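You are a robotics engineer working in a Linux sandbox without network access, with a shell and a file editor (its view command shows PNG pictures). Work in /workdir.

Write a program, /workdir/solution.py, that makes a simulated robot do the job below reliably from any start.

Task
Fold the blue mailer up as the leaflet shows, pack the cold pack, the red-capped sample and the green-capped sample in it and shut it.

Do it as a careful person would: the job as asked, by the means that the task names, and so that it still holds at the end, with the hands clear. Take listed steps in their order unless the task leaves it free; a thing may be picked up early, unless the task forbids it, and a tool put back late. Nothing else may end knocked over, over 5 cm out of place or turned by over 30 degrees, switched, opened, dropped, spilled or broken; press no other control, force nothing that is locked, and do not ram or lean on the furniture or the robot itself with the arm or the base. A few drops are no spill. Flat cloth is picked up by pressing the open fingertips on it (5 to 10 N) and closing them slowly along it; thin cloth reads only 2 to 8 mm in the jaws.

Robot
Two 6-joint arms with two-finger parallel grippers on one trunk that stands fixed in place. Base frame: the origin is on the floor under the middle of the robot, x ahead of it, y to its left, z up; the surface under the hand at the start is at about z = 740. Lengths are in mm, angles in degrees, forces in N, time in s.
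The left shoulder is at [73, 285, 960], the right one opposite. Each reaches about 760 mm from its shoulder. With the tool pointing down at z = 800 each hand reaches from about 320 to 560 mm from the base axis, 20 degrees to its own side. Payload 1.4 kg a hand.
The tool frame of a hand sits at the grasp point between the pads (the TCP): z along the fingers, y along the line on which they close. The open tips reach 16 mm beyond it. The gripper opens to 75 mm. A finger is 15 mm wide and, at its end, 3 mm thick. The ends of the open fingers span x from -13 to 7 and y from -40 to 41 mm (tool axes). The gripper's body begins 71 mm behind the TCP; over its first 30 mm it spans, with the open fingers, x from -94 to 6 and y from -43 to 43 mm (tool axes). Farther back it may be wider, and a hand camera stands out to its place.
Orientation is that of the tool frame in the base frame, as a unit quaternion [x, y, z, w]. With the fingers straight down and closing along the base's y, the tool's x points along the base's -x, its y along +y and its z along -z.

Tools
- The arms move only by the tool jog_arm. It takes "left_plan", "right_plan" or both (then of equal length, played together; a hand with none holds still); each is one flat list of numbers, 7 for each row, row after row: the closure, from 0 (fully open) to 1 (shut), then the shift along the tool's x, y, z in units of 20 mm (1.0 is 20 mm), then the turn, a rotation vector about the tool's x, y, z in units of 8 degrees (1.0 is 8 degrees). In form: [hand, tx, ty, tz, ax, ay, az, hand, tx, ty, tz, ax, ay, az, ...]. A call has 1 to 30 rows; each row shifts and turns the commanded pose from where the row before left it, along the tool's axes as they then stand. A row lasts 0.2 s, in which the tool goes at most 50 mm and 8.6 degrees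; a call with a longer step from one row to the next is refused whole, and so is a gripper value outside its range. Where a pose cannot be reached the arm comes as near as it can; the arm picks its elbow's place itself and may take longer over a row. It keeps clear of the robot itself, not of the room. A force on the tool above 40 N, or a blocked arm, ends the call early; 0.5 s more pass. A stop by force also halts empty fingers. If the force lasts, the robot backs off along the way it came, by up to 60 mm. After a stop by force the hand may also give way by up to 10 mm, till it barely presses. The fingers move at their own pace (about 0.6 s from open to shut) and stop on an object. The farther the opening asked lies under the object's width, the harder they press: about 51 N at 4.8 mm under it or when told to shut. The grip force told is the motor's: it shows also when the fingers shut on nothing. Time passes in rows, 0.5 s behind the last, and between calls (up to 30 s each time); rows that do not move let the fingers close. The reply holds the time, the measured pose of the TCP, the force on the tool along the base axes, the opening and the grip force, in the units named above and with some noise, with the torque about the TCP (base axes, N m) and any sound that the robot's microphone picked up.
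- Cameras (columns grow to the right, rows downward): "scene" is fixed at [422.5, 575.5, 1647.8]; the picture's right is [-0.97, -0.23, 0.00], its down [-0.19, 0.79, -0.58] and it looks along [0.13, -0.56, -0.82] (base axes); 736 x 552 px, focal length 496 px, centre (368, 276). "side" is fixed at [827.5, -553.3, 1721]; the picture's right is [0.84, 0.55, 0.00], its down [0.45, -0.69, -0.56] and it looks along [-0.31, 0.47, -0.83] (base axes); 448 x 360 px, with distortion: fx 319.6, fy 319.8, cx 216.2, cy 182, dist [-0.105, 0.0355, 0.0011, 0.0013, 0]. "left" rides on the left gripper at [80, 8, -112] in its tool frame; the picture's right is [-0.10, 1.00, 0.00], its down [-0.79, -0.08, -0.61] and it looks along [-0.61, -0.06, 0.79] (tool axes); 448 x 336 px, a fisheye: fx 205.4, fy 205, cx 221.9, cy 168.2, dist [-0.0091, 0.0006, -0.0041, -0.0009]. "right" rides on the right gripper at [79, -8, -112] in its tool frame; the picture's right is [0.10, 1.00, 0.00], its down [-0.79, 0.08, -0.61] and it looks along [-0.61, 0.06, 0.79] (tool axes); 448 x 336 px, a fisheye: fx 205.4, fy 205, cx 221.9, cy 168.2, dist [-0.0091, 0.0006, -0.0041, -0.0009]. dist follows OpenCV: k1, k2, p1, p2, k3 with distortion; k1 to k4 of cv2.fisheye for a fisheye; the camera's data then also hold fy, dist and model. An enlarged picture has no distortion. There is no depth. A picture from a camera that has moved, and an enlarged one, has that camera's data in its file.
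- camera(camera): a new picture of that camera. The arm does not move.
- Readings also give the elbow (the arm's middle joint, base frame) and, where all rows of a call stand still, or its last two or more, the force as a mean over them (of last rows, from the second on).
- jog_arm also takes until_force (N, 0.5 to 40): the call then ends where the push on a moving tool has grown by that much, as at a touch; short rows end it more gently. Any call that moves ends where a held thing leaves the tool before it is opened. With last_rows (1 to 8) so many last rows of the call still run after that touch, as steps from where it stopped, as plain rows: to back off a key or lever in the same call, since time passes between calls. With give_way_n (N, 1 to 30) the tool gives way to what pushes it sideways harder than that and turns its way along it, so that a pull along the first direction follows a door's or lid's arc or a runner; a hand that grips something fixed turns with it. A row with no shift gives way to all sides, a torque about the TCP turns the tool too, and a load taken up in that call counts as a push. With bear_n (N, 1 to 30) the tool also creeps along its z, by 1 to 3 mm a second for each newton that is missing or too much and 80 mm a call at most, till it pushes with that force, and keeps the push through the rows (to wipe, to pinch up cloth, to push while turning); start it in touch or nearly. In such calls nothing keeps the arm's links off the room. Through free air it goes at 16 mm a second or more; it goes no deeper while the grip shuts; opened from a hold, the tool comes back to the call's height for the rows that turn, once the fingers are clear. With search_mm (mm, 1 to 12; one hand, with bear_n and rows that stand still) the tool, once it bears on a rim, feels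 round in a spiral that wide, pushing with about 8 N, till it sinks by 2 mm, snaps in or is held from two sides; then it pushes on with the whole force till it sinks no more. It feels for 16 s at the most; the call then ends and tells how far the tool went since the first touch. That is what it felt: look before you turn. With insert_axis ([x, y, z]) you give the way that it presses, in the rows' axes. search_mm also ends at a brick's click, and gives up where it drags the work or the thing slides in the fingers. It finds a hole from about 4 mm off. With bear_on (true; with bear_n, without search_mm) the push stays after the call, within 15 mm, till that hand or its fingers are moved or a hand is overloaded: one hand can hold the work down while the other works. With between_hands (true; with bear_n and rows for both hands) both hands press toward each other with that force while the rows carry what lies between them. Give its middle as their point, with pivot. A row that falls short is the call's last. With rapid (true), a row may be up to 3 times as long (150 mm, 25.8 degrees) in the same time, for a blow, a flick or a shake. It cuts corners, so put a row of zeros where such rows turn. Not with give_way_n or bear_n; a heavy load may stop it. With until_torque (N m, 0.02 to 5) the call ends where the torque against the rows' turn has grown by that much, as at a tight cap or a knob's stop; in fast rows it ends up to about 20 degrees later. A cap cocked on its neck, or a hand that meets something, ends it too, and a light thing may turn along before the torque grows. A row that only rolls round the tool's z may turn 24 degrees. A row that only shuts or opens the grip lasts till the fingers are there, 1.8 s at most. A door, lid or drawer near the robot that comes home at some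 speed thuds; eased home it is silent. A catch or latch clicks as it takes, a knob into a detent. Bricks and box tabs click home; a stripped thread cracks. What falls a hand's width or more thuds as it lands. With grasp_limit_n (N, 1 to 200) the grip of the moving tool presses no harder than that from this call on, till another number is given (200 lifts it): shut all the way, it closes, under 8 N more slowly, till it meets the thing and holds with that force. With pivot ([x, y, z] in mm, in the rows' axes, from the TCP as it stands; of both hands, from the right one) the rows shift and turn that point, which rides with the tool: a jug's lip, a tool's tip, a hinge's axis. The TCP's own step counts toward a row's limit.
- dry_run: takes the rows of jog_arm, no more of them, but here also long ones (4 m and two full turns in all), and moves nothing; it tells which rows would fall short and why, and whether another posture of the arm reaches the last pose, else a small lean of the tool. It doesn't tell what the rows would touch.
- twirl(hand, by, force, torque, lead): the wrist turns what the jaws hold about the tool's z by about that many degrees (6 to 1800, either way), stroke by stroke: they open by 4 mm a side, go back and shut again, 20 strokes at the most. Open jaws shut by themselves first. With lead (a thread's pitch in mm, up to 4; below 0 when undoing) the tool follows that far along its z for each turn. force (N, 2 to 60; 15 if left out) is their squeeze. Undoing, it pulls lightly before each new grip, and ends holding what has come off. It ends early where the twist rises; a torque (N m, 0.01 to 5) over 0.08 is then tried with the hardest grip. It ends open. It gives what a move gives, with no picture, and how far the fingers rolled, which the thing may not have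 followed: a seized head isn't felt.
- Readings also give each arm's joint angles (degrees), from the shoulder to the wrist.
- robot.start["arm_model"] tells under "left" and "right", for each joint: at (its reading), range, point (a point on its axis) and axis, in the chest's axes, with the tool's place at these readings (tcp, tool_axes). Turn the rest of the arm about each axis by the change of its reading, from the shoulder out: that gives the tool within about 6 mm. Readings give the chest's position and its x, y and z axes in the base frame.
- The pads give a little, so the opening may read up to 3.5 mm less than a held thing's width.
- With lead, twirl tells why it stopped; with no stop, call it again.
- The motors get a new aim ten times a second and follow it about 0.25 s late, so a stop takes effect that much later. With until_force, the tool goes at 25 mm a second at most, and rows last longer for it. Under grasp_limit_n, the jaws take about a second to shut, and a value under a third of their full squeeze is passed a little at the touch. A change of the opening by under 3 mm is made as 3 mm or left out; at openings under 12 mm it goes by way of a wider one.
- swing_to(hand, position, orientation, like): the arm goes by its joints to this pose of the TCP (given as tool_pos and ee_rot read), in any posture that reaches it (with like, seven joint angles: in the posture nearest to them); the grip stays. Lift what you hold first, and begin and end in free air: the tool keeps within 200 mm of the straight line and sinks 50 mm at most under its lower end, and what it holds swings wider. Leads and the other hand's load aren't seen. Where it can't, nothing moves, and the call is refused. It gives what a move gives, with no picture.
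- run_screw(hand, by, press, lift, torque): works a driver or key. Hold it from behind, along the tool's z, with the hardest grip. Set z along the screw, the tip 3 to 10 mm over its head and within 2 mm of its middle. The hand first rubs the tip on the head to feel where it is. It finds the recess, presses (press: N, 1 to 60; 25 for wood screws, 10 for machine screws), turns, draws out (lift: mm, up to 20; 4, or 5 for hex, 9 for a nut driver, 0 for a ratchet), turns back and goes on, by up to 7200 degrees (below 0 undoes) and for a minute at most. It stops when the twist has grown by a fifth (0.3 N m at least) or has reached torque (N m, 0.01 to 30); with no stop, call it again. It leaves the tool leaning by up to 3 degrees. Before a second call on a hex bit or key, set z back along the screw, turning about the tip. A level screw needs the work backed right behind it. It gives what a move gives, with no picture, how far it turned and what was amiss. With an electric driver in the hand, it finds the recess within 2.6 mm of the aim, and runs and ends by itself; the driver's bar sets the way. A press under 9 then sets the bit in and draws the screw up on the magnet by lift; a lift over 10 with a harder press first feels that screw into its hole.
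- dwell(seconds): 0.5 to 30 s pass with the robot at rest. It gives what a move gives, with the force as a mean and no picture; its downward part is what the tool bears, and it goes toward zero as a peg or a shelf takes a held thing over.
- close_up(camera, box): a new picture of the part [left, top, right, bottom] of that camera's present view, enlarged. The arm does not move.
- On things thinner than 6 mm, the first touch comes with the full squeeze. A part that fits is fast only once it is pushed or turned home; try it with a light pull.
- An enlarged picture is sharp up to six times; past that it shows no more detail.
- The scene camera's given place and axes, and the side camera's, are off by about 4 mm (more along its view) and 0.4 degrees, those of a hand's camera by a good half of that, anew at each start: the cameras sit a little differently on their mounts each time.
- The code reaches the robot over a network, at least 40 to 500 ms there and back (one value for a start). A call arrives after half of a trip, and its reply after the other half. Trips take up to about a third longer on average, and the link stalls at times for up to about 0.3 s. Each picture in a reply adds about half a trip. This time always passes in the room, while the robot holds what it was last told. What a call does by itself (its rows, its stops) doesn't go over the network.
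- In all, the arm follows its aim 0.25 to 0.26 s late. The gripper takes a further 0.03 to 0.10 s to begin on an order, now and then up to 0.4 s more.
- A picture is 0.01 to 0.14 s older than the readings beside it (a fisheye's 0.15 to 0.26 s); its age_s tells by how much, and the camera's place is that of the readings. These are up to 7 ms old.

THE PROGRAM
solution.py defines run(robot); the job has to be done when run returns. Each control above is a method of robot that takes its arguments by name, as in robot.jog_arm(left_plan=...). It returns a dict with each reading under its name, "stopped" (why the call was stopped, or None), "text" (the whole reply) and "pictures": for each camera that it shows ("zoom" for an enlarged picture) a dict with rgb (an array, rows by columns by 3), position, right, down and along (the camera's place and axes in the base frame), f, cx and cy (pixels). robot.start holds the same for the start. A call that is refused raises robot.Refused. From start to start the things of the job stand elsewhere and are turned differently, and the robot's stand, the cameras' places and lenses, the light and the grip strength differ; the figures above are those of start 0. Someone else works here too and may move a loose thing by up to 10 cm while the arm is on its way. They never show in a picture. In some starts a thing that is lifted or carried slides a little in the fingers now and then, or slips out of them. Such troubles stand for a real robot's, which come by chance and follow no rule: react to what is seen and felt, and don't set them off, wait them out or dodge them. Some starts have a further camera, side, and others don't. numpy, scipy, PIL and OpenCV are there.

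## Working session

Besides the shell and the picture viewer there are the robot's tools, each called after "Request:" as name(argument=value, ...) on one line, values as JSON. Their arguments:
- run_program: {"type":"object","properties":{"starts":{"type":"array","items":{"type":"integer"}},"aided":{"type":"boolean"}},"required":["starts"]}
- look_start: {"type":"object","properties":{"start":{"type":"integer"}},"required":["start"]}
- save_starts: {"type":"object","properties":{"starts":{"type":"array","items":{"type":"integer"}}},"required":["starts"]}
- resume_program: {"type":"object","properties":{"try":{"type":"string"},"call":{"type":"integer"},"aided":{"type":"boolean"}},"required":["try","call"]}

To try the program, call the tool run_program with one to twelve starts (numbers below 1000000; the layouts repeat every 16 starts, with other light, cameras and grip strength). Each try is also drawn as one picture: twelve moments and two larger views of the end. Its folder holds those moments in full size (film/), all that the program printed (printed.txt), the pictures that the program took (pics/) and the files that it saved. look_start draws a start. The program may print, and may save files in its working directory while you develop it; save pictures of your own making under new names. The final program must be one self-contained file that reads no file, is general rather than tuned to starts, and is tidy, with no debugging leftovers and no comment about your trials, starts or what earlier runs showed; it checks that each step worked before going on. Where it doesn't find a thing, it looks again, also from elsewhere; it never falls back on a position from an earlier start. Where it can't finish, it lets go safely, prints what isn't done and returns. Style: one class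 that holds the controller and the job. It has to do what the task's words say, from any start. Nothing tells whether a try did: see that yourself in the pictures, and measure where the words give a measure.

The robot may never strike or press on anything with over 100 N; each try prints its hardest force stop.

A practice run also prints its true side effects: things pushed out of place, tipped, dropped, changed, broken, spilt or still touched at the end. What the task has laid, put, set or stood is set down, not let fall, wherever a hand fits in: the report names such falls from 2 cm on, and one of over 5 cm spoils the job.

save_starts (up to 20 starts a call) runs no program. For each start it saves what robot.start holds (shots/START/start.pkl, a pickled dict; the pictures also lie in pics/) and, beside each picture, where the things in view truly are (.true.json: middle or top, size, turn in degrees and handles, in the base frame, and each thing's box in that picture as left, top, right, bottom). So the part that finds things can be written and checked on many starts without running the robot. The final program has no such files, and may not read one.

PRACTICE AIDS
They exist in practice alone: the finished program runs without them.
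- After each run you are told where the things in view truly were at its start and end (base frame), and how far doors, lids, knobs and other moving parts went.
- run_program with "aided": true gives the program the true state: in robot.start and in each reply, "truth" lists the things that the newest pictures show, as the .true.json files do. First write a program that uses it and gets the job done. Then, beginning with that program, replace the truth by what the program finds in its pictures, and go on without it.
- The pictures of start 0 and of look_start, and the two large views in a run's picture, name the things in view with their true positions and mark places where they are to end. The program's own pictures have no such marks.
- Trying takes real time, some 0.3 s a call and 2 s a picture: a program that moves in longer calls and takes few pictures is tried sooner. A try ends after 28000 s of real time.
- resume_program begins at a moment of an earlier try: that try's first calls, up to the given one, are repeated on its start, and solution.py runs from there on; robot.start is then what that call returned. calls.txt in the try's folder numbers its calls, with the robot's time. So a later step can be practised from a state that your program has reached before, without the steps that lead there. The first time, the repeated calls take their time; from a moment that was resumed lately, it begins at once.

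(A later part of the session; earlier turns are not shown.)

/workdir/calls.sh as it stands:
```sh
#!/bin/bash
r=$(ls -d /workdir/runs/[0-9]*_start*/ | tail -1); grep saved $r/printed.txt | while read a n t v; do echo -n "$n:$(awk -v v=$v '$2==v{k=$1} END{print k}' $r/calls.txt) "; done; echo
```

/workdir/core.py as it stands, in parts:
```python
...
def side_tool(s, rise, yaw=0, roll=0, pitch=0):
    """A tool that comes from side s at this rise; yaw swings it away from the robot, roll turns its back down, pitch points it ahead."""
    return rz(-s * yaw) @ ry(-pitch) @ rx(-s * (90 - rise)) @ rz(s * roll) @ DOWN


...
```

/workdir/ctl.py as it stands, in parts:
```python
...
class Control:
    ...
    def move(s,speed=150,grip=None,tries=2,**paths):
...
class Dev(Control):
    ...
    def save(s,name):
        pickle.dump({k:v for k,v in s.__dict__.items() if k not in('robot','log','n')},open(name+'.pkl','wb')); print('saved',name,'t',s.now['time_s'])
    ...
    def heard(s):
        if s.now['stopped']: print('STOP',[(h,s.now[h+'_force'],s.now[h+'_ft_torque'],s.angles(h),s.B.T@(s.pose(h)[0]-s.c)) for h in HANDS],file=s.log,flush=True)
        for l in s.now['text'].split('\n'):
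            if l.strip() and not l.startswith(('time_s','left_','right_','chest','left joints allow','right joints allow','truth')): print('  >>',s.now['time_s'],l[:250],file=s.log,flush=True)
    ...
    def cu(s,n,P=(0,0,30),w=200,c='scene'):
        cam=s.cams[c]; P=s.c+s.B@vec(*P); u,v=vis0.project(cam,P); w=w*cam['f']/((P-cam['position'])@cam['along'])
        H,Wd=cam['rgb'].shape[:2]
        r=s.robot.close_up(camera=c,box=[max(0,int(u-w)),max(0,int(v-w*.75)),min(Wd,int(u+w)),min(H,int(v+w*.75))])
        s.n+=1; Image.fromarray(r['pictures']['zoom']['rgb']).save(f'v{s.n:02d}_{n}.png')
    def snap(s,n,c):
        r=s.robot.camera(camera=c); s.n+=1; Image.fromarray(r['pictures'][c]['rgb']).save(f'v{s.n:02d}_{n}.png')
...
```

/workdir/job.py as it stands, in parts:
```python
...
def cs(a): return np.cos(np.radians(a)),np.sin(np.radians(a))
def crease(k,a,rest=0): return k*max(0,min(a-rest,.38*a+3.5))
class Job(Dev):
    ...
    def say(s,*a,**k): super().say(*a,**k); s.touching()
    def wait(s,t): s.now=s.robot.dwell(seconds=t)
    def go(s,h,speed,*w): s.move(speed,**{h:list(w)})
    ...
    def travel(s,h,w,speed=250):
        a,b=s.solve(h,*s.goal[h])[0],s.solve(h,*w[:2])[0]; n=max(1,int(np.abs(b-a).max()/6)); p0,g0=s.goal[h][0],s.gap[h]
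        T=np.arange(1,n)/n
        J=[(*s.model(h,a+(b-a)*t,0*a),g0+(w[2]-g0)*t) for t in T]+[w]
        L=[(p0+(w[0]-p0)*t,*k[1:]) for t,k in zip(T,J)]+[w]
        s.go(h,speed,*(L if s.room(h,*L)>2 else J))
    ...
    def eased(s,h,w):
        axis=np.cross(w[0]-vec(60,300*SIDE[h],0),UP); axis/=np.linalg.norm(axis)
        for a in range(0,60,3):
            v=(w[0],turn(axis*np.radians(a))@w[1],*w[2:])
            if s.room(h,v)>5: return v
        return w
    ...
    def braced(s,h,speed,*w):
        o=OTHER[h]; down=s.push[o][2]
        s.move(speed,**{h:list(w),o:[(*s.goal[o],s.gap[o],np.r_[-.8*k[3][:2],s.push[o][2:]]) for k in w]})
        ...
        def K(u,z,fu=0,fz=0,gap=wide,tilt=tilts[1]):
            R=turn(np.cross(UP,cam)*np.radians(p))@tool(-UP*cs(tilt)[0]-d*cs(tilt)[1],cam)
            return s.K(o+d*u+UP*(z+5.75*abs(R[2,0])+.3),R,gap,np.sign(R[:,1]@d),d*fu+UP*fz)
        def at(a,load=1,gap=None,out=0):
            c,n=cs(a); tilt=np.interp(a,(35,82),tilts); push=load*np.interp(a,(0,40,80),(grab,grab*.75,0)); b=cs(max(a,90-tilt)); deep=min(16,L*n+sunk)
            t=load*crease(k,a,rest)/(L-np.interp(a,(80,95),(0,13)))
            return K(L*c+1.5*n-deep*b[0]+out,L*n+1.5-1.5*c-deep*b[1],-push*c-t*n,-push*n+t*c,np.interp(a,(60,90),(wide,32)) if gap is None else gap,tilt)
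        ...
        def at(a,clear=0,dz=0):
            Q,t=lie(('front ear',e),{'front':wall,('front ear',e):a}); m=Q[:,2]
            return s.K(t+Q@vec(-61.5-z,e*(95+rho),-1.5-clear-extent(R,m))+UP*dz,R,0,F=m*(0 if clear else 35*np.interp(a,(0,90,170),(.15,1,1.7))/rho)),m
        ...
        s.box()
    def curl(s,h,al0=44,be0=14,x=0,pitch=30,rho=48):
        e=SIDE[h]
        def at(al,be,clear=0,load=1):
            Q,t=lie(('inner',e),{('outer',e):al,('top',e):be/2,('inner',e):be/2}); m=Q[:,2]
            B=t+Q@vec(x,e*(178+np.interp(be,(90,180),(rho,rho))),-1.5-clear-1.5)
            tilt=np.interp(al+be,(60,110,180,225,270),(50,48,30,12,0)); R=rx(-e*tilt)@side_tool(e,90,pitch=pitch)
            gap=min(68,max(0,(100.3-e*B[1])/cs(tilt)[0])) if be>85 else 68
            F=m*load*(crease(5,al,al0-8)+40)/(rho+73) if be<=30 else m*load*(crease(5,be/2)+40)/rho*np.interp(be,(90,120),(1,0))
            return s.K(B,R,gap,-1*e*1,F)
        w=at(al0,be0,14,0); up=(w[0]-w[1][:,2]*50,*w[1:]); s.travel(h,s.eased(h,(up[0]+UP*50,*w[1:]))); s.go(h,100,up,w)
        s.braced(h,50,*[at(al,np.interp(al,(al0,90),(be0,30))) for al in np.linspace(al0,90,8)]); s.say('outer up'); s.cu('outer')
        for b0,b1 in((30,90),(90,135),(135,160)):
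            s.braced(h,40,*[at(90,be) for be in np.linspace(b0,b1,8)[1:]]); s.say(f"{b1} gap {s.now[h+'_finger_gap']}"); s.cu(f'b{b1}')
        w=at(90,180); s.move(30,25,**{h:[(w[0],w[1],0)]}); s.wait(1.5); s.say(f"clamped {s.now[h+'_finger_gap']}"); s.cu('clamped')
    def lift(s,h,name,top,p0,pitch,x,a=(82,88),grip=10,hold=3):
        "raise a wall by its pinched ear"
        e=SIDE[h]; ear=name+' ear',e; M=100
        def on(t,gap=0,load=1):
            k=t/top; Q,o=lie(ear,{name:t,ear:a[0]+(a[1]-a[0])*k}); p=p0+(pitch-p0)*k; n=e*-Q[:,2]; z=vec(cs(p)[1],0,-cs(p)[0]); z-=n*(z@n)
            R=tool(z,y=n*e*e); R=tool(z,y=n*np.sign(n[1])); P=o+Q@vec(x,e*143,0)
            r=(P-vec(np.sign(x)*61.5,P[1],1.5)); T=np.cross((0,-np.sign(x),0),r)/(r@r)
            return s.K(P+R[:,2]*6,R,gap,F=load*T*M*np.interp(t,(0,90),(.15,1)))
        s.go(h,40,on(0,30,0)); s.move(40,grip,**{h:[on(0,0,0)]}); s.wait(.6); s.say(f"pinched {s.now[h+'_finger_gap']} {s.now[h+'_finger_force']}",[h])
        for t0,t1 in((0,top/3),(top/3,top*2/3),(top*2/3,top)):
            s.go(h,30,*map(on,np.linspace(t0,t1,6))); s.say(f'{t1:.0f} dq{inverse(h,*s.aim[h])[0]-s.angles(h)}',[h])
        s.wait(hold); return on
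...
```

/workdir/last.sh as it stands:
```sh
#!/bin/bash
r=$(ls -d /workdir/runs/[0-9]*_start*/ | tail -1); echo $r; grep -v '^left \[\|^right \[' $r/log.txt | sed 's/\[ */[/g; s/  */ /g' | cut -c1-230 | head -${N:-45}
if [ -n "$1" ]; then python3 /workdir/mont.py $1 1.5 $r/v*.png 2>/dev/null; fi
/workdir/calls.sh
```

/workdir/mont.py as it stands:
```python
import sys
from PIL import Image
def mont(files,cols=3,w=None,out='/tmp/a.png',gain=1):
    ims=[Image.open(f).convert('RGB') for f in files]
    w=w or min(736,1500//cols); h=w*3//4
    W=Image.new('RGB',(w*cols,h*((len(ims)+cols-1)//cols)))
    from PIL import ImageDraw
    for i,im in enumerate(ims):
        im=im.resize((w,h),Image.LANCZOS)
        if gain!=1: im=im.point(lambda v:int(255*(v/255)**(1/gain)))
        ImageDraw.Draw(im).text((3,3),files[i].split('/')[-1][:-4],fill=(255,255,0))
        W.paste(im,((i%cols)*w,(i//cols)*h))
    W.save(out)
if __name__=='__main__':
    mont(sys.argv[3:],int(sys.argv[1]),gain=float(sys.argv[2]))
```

View /tmp/a.png

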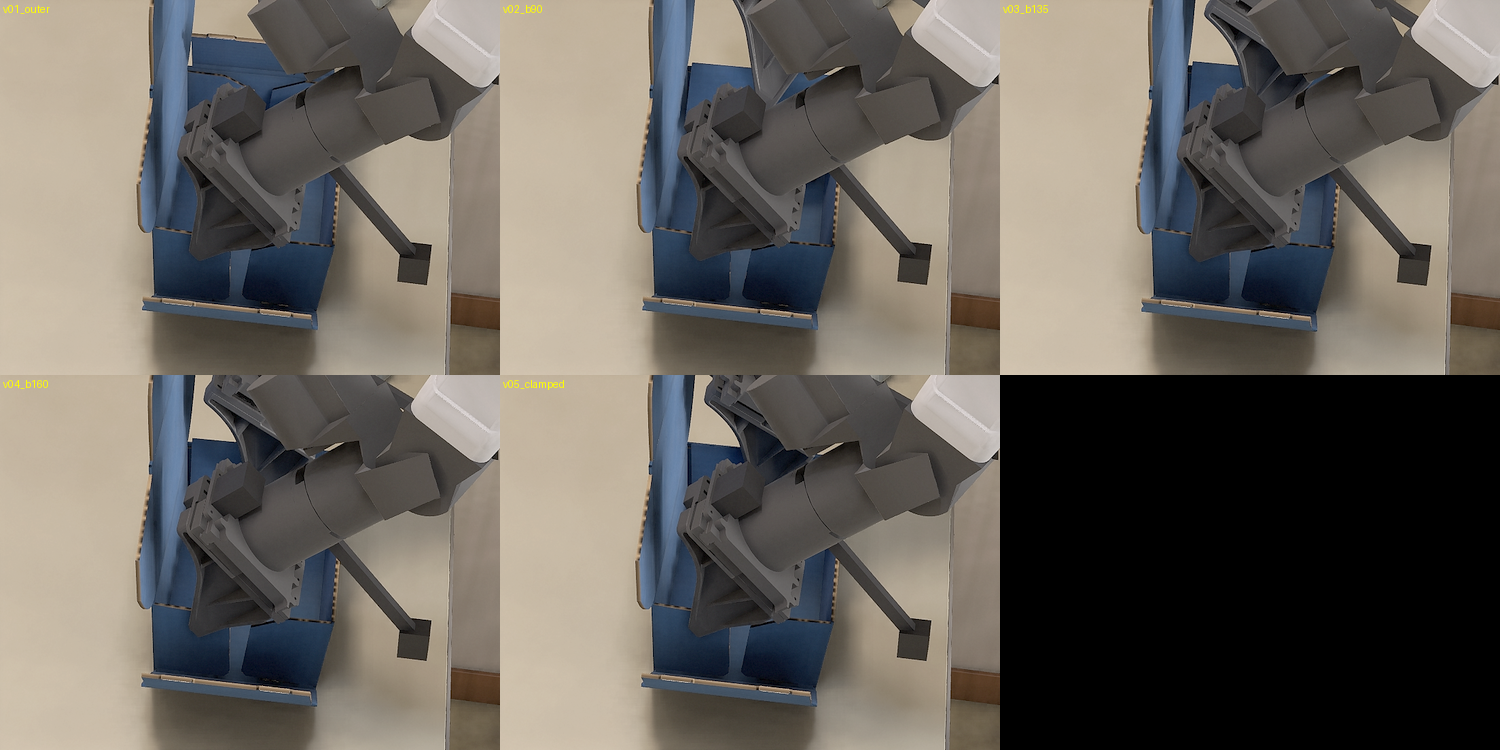

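```bash
cd /workdir
python3 - <<'E'
s=open('job.py').read()
s=s.replace("x=0,pitch=30,rho=48","x=18,pitch=40,rho=48")
s=s.replace("""s.say('outer up'); s.cu('outer')""","s.say('outer up')").replace("""); s.cu(f'b{b1}')""",")")
s=s.replace("""        w=at(90,180); s.move(30,25,**{h:[(w[0],w[1],0)]}); s.wait(1.5); s.say(f"clamped {s.now[h+'_finger_gap']}"); s.cu('clamped')
""","""        R=side_tool(e,90,pitch=pitch); w=lambda z,gap,f:s.K((x,e*(99.8-max(gap,9)/2),z),R,gap,F=(0,0,-f),T=np.cross((-60,0,60),(0,0,-f)))
        s.go(h,30,w(26,14,0),w(16,14,0)); s.say(f"low {s.now[h+'_finger_gap']}",[h])
        for f in (8,16): s.go(h,30,w(14,14,f)); s.say(f"press {f} {s.now[h+'_force']}",[h])
        s.move(30,15,**{h:[w(14,0,16)]}); s.wait(1.5); s.heard(); s.say(f"clamped {s.now[h+'_finger_gap']}",[h])
        for f in (22,28): s.go(h,30,w(14,0,f)); s.say(f"press {f} {s.now[h+'_force']}",[h])
        s.go(h,30,w(16,0,5)); s.say('eased',[h]); s.cu('c')
""")
open('job.py','w').write(s)
E
cat > solution.py <<'E'
import sys; sys.path.insert(0,'/workdir')
from job import *
def run(robot):
    s=Job(robot,load='/workdir/runs/060_start6/e.pkl'); K=s.K
    try:
        s.curl('right',41,13); s.save('f')
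        s.go('right',40,(*s.goal['right'],40)); s.wait(1); s.say('open',[]); s.snap('hand','right')
    except Trouble as e: print(e)
E
```

```text
(no output)
```

Request:
resume_program(try="060_start6", call=193, aided=true)

```text
start 6: the program ran to its end; ended at 481 s after 19 calls; force stops 0; side effects: lab box left back ear is still touched; lab box right inner is still touched; picture: runs/062_start6/film.png
truly, at the start (base frame, mm): blue mailer middle [399.0, 61.0, 741.0], turned -90.0 degrees; cold pack middle [406.0, 515.0, 748.0], turned 102.0 degrees; blue mailer inside top [403.0, 61.0, 743.0], turned -90.0 degrees; red-capped sample middle [334.0, -288.0, 748.0], turned -31.0 degrees; green-capped sample middle [502.0, -273.0, 748.0], turned -165.0 degrees; blue mailer left front ear middle [302.0, 184.0, 741.0], turned to -0.0 degrees (shut 90.0, open 0.0); blue mailer right front ear middle [302.0, -62.0, 741.0], turned to -0.0 degrees (shut 90.0, open 0.0); blue mailer front wall middle [301.0, 61.0, 741.0], turned to 0.0 degrees (shut 90.0, open 0.0); blue mailer left outer wall middle [399.0, 196.0, 741.0], turned to 0.0 degrees (shut 90.0, open 0.0); blue mailer left wall top middle [399.0, 236.0, 741.0], turned to 0.0 degrees (shut 90.0, open 0.0); blue mailer right outer wall middle [399.0, -74.0, 741.0], turned to 0.0 degrees (shut 90.0, open 0.0); blue mailer right wall top middle [399.0, -114.0, 741.0], turned to 0.0 degrees (shut 90.0, open 0.0); blue mailer left inner wall middle [399.0, 275.0, 741.0], turned to 0.0 degrees (shut 90.0, open 0.0); blue mailer right inner wall middle [399.0, -153.0, 741.0], turned to 0.0 degrees (shut 90.0, open 0.0); blue mailer left back ear middle [496.0, 184.0, 741.0],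 turned to 0.0 degrees (shut 90.0, open 0.0); blue mailer back wall middle [497.0, 61.0, 741.0], turned to -0.0 degrees (shut 90.0, open 0.0)
truly, at the end (base frame, mm): blue mailer middle [401.0, 69.0, 741.0], turned -89.0 degrees; cold pack middle [406.0, 515.0, 748.0], turned 102.0 degrees; red-capped sample middle [334.0, -288.0, 748.0], turned -31.0 degrees; green-capped sample middle [502.0, -273.0, 748.0], turned -165.0 degrees; blue mailer right outer wall middle [404.0, -30.0, 778.0], turned to 88.9 degrees (shut 90.0, open 0.0); blue mailer right inner wall middle [403.0, -12.0, 785.0], turned to 104.1 degrees (shut 90.0, open 0.0); blue mailer right back ear middle [438.0, -25.0, 777.0], turned to 89.5 degrees (shut 90.0, open 0.0); blue mailer left back ear middle [434.0, 165.0, 777.0], turned to 88.4 degrees (shut 90.0, open 0.0); blue mailer right wall top middle [404.0, -28.0, 817.0], turned to 56.5 degrees (shut 90.0, open 0.0); blue mailer right front ear middle [366.0, -27.0, 779.0], turned to 89.4 degrees (shut 90.0, open 0.0); blue mailer left outer wall middle [399.0, 196.0, 765.0], turned to 39.6 degrees (shut 90.0, open 0.0); blue mailer left front ear middle [362.0, 164.0, 779.0], turned to 87.8 degrees (shut 90.0, open 0.0); blue mailer left wall top middle [398.0, 226.0, 791.0], turned to 11.6 degrees (shut 90.0, open 0.0); blue mailer left lid wing middle [464.0, 185.0, 875.0], turned to 0.0 degrees (shut 90.0, open 0.0); blue mailer left inner wall middle [397.0, 250.0, 822.0], turned to 1.3 degrees (shut 90.0, open 0.0); blue mailer back wall middle [464.0, 70.0, 778.0], turned to 88.5 degrees (shut 90.0, open 0.0)
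truly, parts that move: blue mailer left front ear turns from 90 (shut) to 0 (open) degrees: -0 at the start, -0 to 87.9 on the way, 87.8 at the end; blue mailer right front ear turns from 90 (shut) to 0 (open) degrees: -0 at the start, -0 to 90 on the way, 89.4 at the end; blue mailer front wall turns from 90 (shut) to 0 (open) degrees: 0 at the start, 0 to 84.5 on the way, 84.5 at the end; blue mailer left outer wall turns from 90 (shut) to 0 (open) degrees: 0 at the start, 0 to 39.7 on the way, 39.6 at the end; blue mailer left wall top turns from 90 (shut) to 0 (open) degrees: 0 at the start, 0 to 11.6 on the way, 11.6 at the end; blue mailer right outer wall turns from 90 (shut) to 0 (open) degrees: 0 at the start, 0 to 90.3 on the way, 88.9 at the end; blue mailer right wall top turns from 90 (shut) to 0 (open) degrees: 0 at the start, 0 to 67.1 on the way, 56.5 at the end; blue mailer left inner wall turns from 90 (shut) to 0 (open) degrees: 0 at the start, 0 to 1.3 on the way, 1.3 at the end
saved f t 477.1
```

```bash
cd /workdir; ./last.sh 3
```

```text
/workdir/runs/062_start6/
454 outer up l[32. 95.7 49.5] e[-8.7 3.8 -5.3] F[-2.6 -0.8 0.7] r[16. -96.5 98.1] e[-2.1 2.5 -1.7] F[0.6 1.7 -1.5] ro=90 rt=12 ri=24 box[400 67 741] 1 t0
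456 90 gap 63.3 l[32.3 96.6 49.6] e[-8.4 4.7 -5.1] F[-1.8 1.5 -0.9] r[15.8 -76. 60.1] e[-2.1 -3.1 -6.3] F[2.7 2.9 -7.6] rt=24 ri=75 box[400 67 741] 1 t0
459 135 gap 43.7 l[32.4 98. 49.3] e[-8.4 6.1 -5.4] F[-1.3 0.3 -1.5] r[20.6 -77.9 43.6] e[2.6 0.3 3. ] F[0.6 0.5 -1.3] rt=21 ri=112 box[400 69 741] 1 t0
 near right {'outer-/fing': 2}
461 160 gap 26.3 l[32.7 98.3 49.3] e[-8.1 6.4 -5.4] F[-1.1 0.2 -1.7] r[22.2 -85.2 36. ] e[4.2 1.3 5.7] F[0.5 0.4 -1.4] ri=134 box[400 69 741] 1 t0
 near right {'front ear-/fing': 5, 'back ear-/fing': 3, 'top-/fing': 3}
STOP [('left', [-0.8, -0.7, 0.9], [-0.04, 0.15, 0.02], array([-27.5, 18.5, 52. , -26.5, 19.8, -19.4]), array([33.4, 98.1, 50.7])), ('right', [0.9, 0.7, -0.1], [-0.08, 0.01, -0.03], array([42.5, 34.7, 22.8, 1.1, -22.8, 35.4]), arra
 >> 462.6 stopped in row 4 (right hand): the held thing left the tool; the commanded pose is now the measured one
465 low 14.1 r[24.5 -91.7 27.1] e[6.5 1.3 11.1] F[3. 1.8 -7.5] rt=51 ri=122 box[401 69 741] 1 t0
 near right {'front ear-/fing': 3, 'back ear-/fing': 3, 'inner-/fing': 3}
466 press 8 [-1.2, -1.2, 11.9] r[22.9 -92.1 20.7] e[4.9 0.8 6.7] F[2.3 0.7 -10.8] box[401 69 741] 1 t0
 near right {'front ear-/fing': 3, 'back ear-/fing': 3, 'top-/body': 0, 'inner-/fing': 2}
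468 press 16 [-3.5, -0.8, 20.8] r[22.9 -94.3 19. ] e[5. -1.3 5. ] F[2. 0.2 -14.2] rt=59 ri=116 box[401 69 741] 1 t0
 near right {'front ear-/body': 2, 'back ear-/fing': 5, 'outer-/body': 0, 'top-/body': 1}
471 clamped 8.9 r[22.7 -96.3 18.8] e[4.7 -0.8 4.8] F[2.7 0.5 -14.1] rt=66 ri=114 box[401 69 741] 1 t0
 near right {'front ear-/fing': 2, 'back ear-/fing': 2}
473 press 22 [-0.5, -1.5, 23.8] r[20.4 -99.1 16.1] e[2.5 -3.8 2.1] F[3.3 0.1 -19.7] box[401 69 741] 1 t0
 near right {'outer-/fing': 2}
474 press 28 [0.9, 1.3, 29.7] r[18.8 -101.7 11.2] e[1. -6.4 -2.8] F[2.9 -0.4 -22.2] box[401 69 741] 1 t0
477 eased r[22.7 -94.7 19.9] e[4.7 0.8 3.9] F[1. 0.1 -4.5] box[401 69 741] 1 t0
 near right {'front ear-/fing': 2, 'back ear-/fing': 2}
480 open rt=56 ri=104 box[401 69 741] 1 t0
 near right {'front ear-/body': 4, 'outer-/body': 3, 'top-/body': 0, 'inner-/body': 1}
f:208 
```

```bash
cd /workdir
python3 - <<'E'
s=open('job.py').read()
a=s.index("    def curl(s,h"); b=s.index("    def lift(")
s=s[:a]+'''    def curl(s,h,al0=44,be0=14,x=10,pitch=35,near=11):
        e=SIDE[h]; M=170
        def at(al,top,inner,rho,clear=0):
            Q,t=lie(('inner',e),{('outer',e):al,('top',e):top,('inner',e):inner}); m=Q[:,2]; be=top+inner
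            B=t+Q@vec(x,e*(178+rho),-2.5-clear)
            tilt=np.interp(al+be,(60,110,180,225,270),(50,48,28,15,0)); R=rx(-e*tilt)@side_tool(e,90,pitch=pitch)
            gap=np.clip((100.3-e*B[1])/cs(tilt)[0]+max(0,90-be)*.5,0,68) if al>=90 else 30
            F=m*(crease(5,al,al0-8)+40)/(rho+73) if be<=30 else m*M/(rho+6.7*cs(inner)[0])
            if be>70: F[1]=-e*max(-e*F[1],2)
            return s.K(B,R,gap,-e,F*(clear==0))
        w=at(al0,be0/2,be0/2,40,14); up=(w[0]-w[1][:,2]*50,*w[1:]); s.travel(h,s.eased(h,(up[0]+UP*50,*w[1:]))); s.go(h,100,up,w)
        s.braced(h,50,*[at(al,*[np.interp(al,(al0,90),(be0,30))/2]*2,40) for al in np.linspace(al0,90,8)]); s.say('outer up')
        def run(*keys):
            keys=np.array(keys,float); s.braced(h,30,*[at(90,*(a+(b-a)*t)) for a,b in zip(keys,keys[1:]) for t in np.linspace(0,1,5)[1:]]); s.say(f"{keys[-1]} gap {s.now[h+'_finger_gap']}",[h])
        run((15,15,40),(20,35,36),(22,40,near)); run((22,40,near),(55,40,near)); run((55,40,near),(90,40,near)); run((90,40,near),(90,55,40),(90,75,48))
        w=at(90,90,90,48); s.move(30,25,**{h:[(w[0],w[1],0)]}); s.wait(1.5); s.heard(); s.say(f"clamped {s.now[h+'_finger_gap']}")
'''+s[b:]
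open('job.py','w').write(s)
E
```

```text
(no output)
```

Request:
resume_program(try="060_start6", call=193, aided=true)

```text
start 6: the program ran to its end; ended at 472 s after 13 calls; force stops 0; side effects: lab box left back ear is still touched; lab box right inner is still touched; picture: runs/063_start6/film.png
truly, at the start (base frame, mm): blue mailer middle [399.0, 61.0, 741.0], turned -90.0 degrees; cold pack middle [406.0, 515.0, 748.0], turned 102.0 degrees; blue mailer inside top [403.0, 61.0, 743.0], turned -90.0 degrees; red-capped sample middle [334.0, -288.0, 748.0], turned -31.0 degrees; green-capped sample middle [502.0, -273.0, 748.0], turned -165.0 degrees; blue mailer left front ear middle [302.0, 184.0, 741.0], turned to -0.0 degrees (shut 90.0, open 0.0); blue mailer right front ear middle [302.0, -62.0, 741.0], turned to -0.0 degrees (shut 90.0, open 0.0); blue mailer front wall middle [301.0, 61.0, 741.0], turned to 0.0 degrees (shut 90.0, open 0.0); blue mailer left outer wall middle [399.0, 196.0, 741.0], turned to 0.0 degrees (shut 90.0, open 0.0); blue mailer left wall top middle [399.0, 236.0, 741.0], turned to 0.0 degrees (shut 90.0, open 0.0); blue mailer right outer wall middle [399.0, -74.0, 741.0], turned to 0.0 degrees (shut 90.0, open 0.0); blue mailer right wall top middle [399.0, -114.0, 741.0], turned to 0.0 degrees (shut 90.0, open 0.0); blue mailer left inner wall middle [399.0, 275.0, 741.0], turned to 0.0 degrees (shut 90.0, open 0.0); blue mailer right inner wall middle [399.0, -153.0, 741.0], turned to 0.0 degrees (shut 90.0, open 0.0); blue mailer left back ear middle [496.0, 184.0, 741.0], turned to 0.0 degrees (shut 90.0, open 0.0); blue mailer back wall middle [497.0, 61.0, 741.0], turned to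 -0.0 degrees (shut 90.0, open 0.0)
truly, at the end (base frame, mm): blue mailer middle [399.0, 66.0, 741.0], turned -89.0 degrees; cold pack middle [406.0, 515.0, 748.0], turned 102.0 degrees; red-capped sample middle [334.0, -288.0, 748.0], turned -31.0 degrees; green-capped sample middle [502.0, -273.0, 748.0], turned -165.0 degrees; blue mailer right outer wall middle [400.0, -32.0, 778.0], turned to 89.2 degrees (shut 90.0, open 0.0); blue mailer right inner wall middle [400.0, -15.0, 786.0], turned to 116.3 degrees (shut 90.0, open 0.0); blue mailer left back ear middle [433.0, 162.0, 777.0], turned to 88.5 degrees (shut 90.0, open 0.0); blue mailer right back ear middle [435.0, -28.0, 777.0], turned to 89.5 degrees (shut 90.0, open 0.0); blue mailer right wall top middle [400.0, -31.0, 817.0], turned to 43.0 degrees (shut 90.0, open 0.0); blue mailer right front ear middle [363.0, -29.0, 779.0], turned to 89.5 degrees (shut 90.0, open 0.0); blue mailer left outer wall middle [398.0, 193.0, 765.0], turned to 39.5 degrees (shut 90.0, open 0.0); blue mailer left front ear middle [361.0, 162.0, 779.0], turned to 87.8 degrees (shut 90.0, open 0.0); blue mailer left wall top middle [398.0, 223.0, 791.0], turned to 11.6 degrees (shut 90.0, open 0.0); blue mailer left lid wing middle [464.0, 181.0, 874.0], turned to 0.0 degrees (shut 90.0, open 0.0); blue mailer left inner wall middle [398.0, 247.0, 822.0], turned to 1.3 degrees (shut 90.0, open 0.0); blue mailer back wall middle [462.0, 67.0, 778.0], turned to 88.3 degrees (shut 90.0, open 0.0)
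truly, parts that move: blue mailer left front ear turns from 90 (shut) to 0 (open) degrees: -0 at the start, -0 to 87.9 on the way, 87.8 at the end; blue mailer right front ear turns from 90 (shut) to 0 (open) degrees: -0 at the start, -0 to 90.1 on the way, 89.5 at the end; blue mailer front wall turns from 90 (shut) to 0 (open) degrees: 0 at the start, 0 to 84.5 on the way, 84.5 at the end; blue mailer left outer wall turns from 90 (shut) to 0 (open) degrees: 0 at the start, 0 to 39.7 on the way, 39.5 at the end; blue mailer left wall top turns from 90 (shut) to 0 (open) degrees: 0 at the start, 0 to 11.6 on the way, 11.6 at the end; blue mailer right outer wall turns from 90 (shut) to 0 (open) degrees: 0 at the start, 0 to 90.4 on the way, 89.2 at the end; blue mailer right wall top turns from 90 (shut) to 0 (open) degrees: 0 at the start, 0 to 58.4 on the way, 43 at the end; blue mailer left inner wall turns from 90 (shut) to 0 (open) degrees: 0 at the start, 0 to 1.3 on the way, 1.3 at the end
saved f t 468.5
```

```bash
cd /workdir; ./last.sh 3
```

```text
/workdir/runs/063_start6/
453 outer up l[31.9 95.2 49.6] e[-8.8 3.3 -5.2] F[-2.2 -0.9 0.4] r[6.1 -96.7 94.7] e[-4. 3.3 -0.7] F[1.4 2.5 -3. ] ro=90 rt=12 ri=25 box[399 67 741] 1 t0
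456 [22. 40. 11.] gap 30.3 r[2.8 -91.8 74.7] e[-7.4 7.4 -4.5] F[-0.8 1.8 -7.6] rt=23 ri=59 box[398 66 741] 0 t0
458 [55. 40. 11.] gap 19.6 r[-4.1 -96.1 54.8] e[-14. -5.5 -20.4] F[-0.9 0. -6.9] ri=128 box[397 66 741] 0 t0
 near left {'lid/fing': 4, 'wing+/fing': 3}
 near right {'outer-/fing': 4}
460 [90. 40. 11.] gap 19.6 r[-6.9 -93. 49. ] e[-16.8 -2.5 -17.6] F[0.5 0.5 -5.9] rt=21 ri=134 box[396 66 741] 0 t0
 near left {'lid/fing': 4, 'wing+/fing': 3}
 near right {'top-/fing': 3}
STOP [('left', [-1.0, -0.3, 0.4], [-0.05, 0.11, 0.0], array([-27.6, 18.6, 51.8, -26.5, 19.1, -18.8]), array([33.2, 93.7, 50.8])), ('right', [0.5, 0.3, -0.8], [0.01, -0.03, -0.03], array([40.9, 33.5, 22.9, 5.9, -14.2, 37.7]), array
 >> 463.5 stopped in row 12 (right hand): the held thing left the tool; the commanded pose is now the measured one
465 [90. 75. 48.] gap 22.9 r[3.8 -87.1 29.1] e[-6.2 1.2 1.4] F[3.5 4. -7.9] rt=31 ri=131 box[398 68 741] 0 t0
 near right {'front ear-/fing': 4, 'back ear-/fing': 5, 'top-/fing': 4, 'inner-/fing': 4}
468 clamped 8.5 l[32.5 94. 49.5] e[-8.2 2.1 -5.2] F[-0.2 -1.1 -3.3] r[7.4 -95.8 27.3] e[-2.5 -1.1 0.8] F[0.9 0.2 -1.5] rt=58 ri=121 box[399 67 742] 1 t0
 near right {'front ear-/fing': 2, 'back ear-/fing': 2}
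471 open rt=43 ri=116 box[399 66 741] 1 t0
 near right {'inner-/fing': 3}
f:203 
```

```bash
cd /workdir; ls; wc -l *.py; cat last.sh
```

```text
__pycache__
calls.sh
core.py
ctl.py
e1.py
fing.py
fitfk.py
geo.py
geo0.py
id1.py
id2.py
id3.py
id4.py
id5.py
id6.py
ik1.py
job.py
kin.py
last.sh
lib0.py
mont.py
pics
rect.py
runs
shots
solution.py
start0
t1.py
t2.py
t3.py
vis0.py
  141 core.py
  159 ctl.py
   11 e1.py
   26 fing.py
   15 fitfk.py
   41 geo.py
   16 geo0.py
   21 id1.py
   10 id2.py
   14 id3.py
   36 id4.py
   18 id5.py
   14 id6.py
   14 ik1.py
  171 job.py
   36 kin.py
   62 lib0.py
   15 mont.py
   21 rect.py
    8 solution.py
    7 t1.py
   19 t2.py
   12 t3.py
   55 vis0.py
  942 total
#!/bin/bash
r=$(ls -d /workdir/runs/[0-9]*_start*/ | tail -1); echo $r; grep -v '^left \[\|^right \[' $r/log.txt | sed 's/\[ */[/g; s/  */ /g' | cut -c1-230 | head -${N:-45}
if [ -n "$1" ]; then python3 /workdir/mont.py $1 1.5 $r/v*.png 2>/dev/null; fi
/workdir/calls.sh
```

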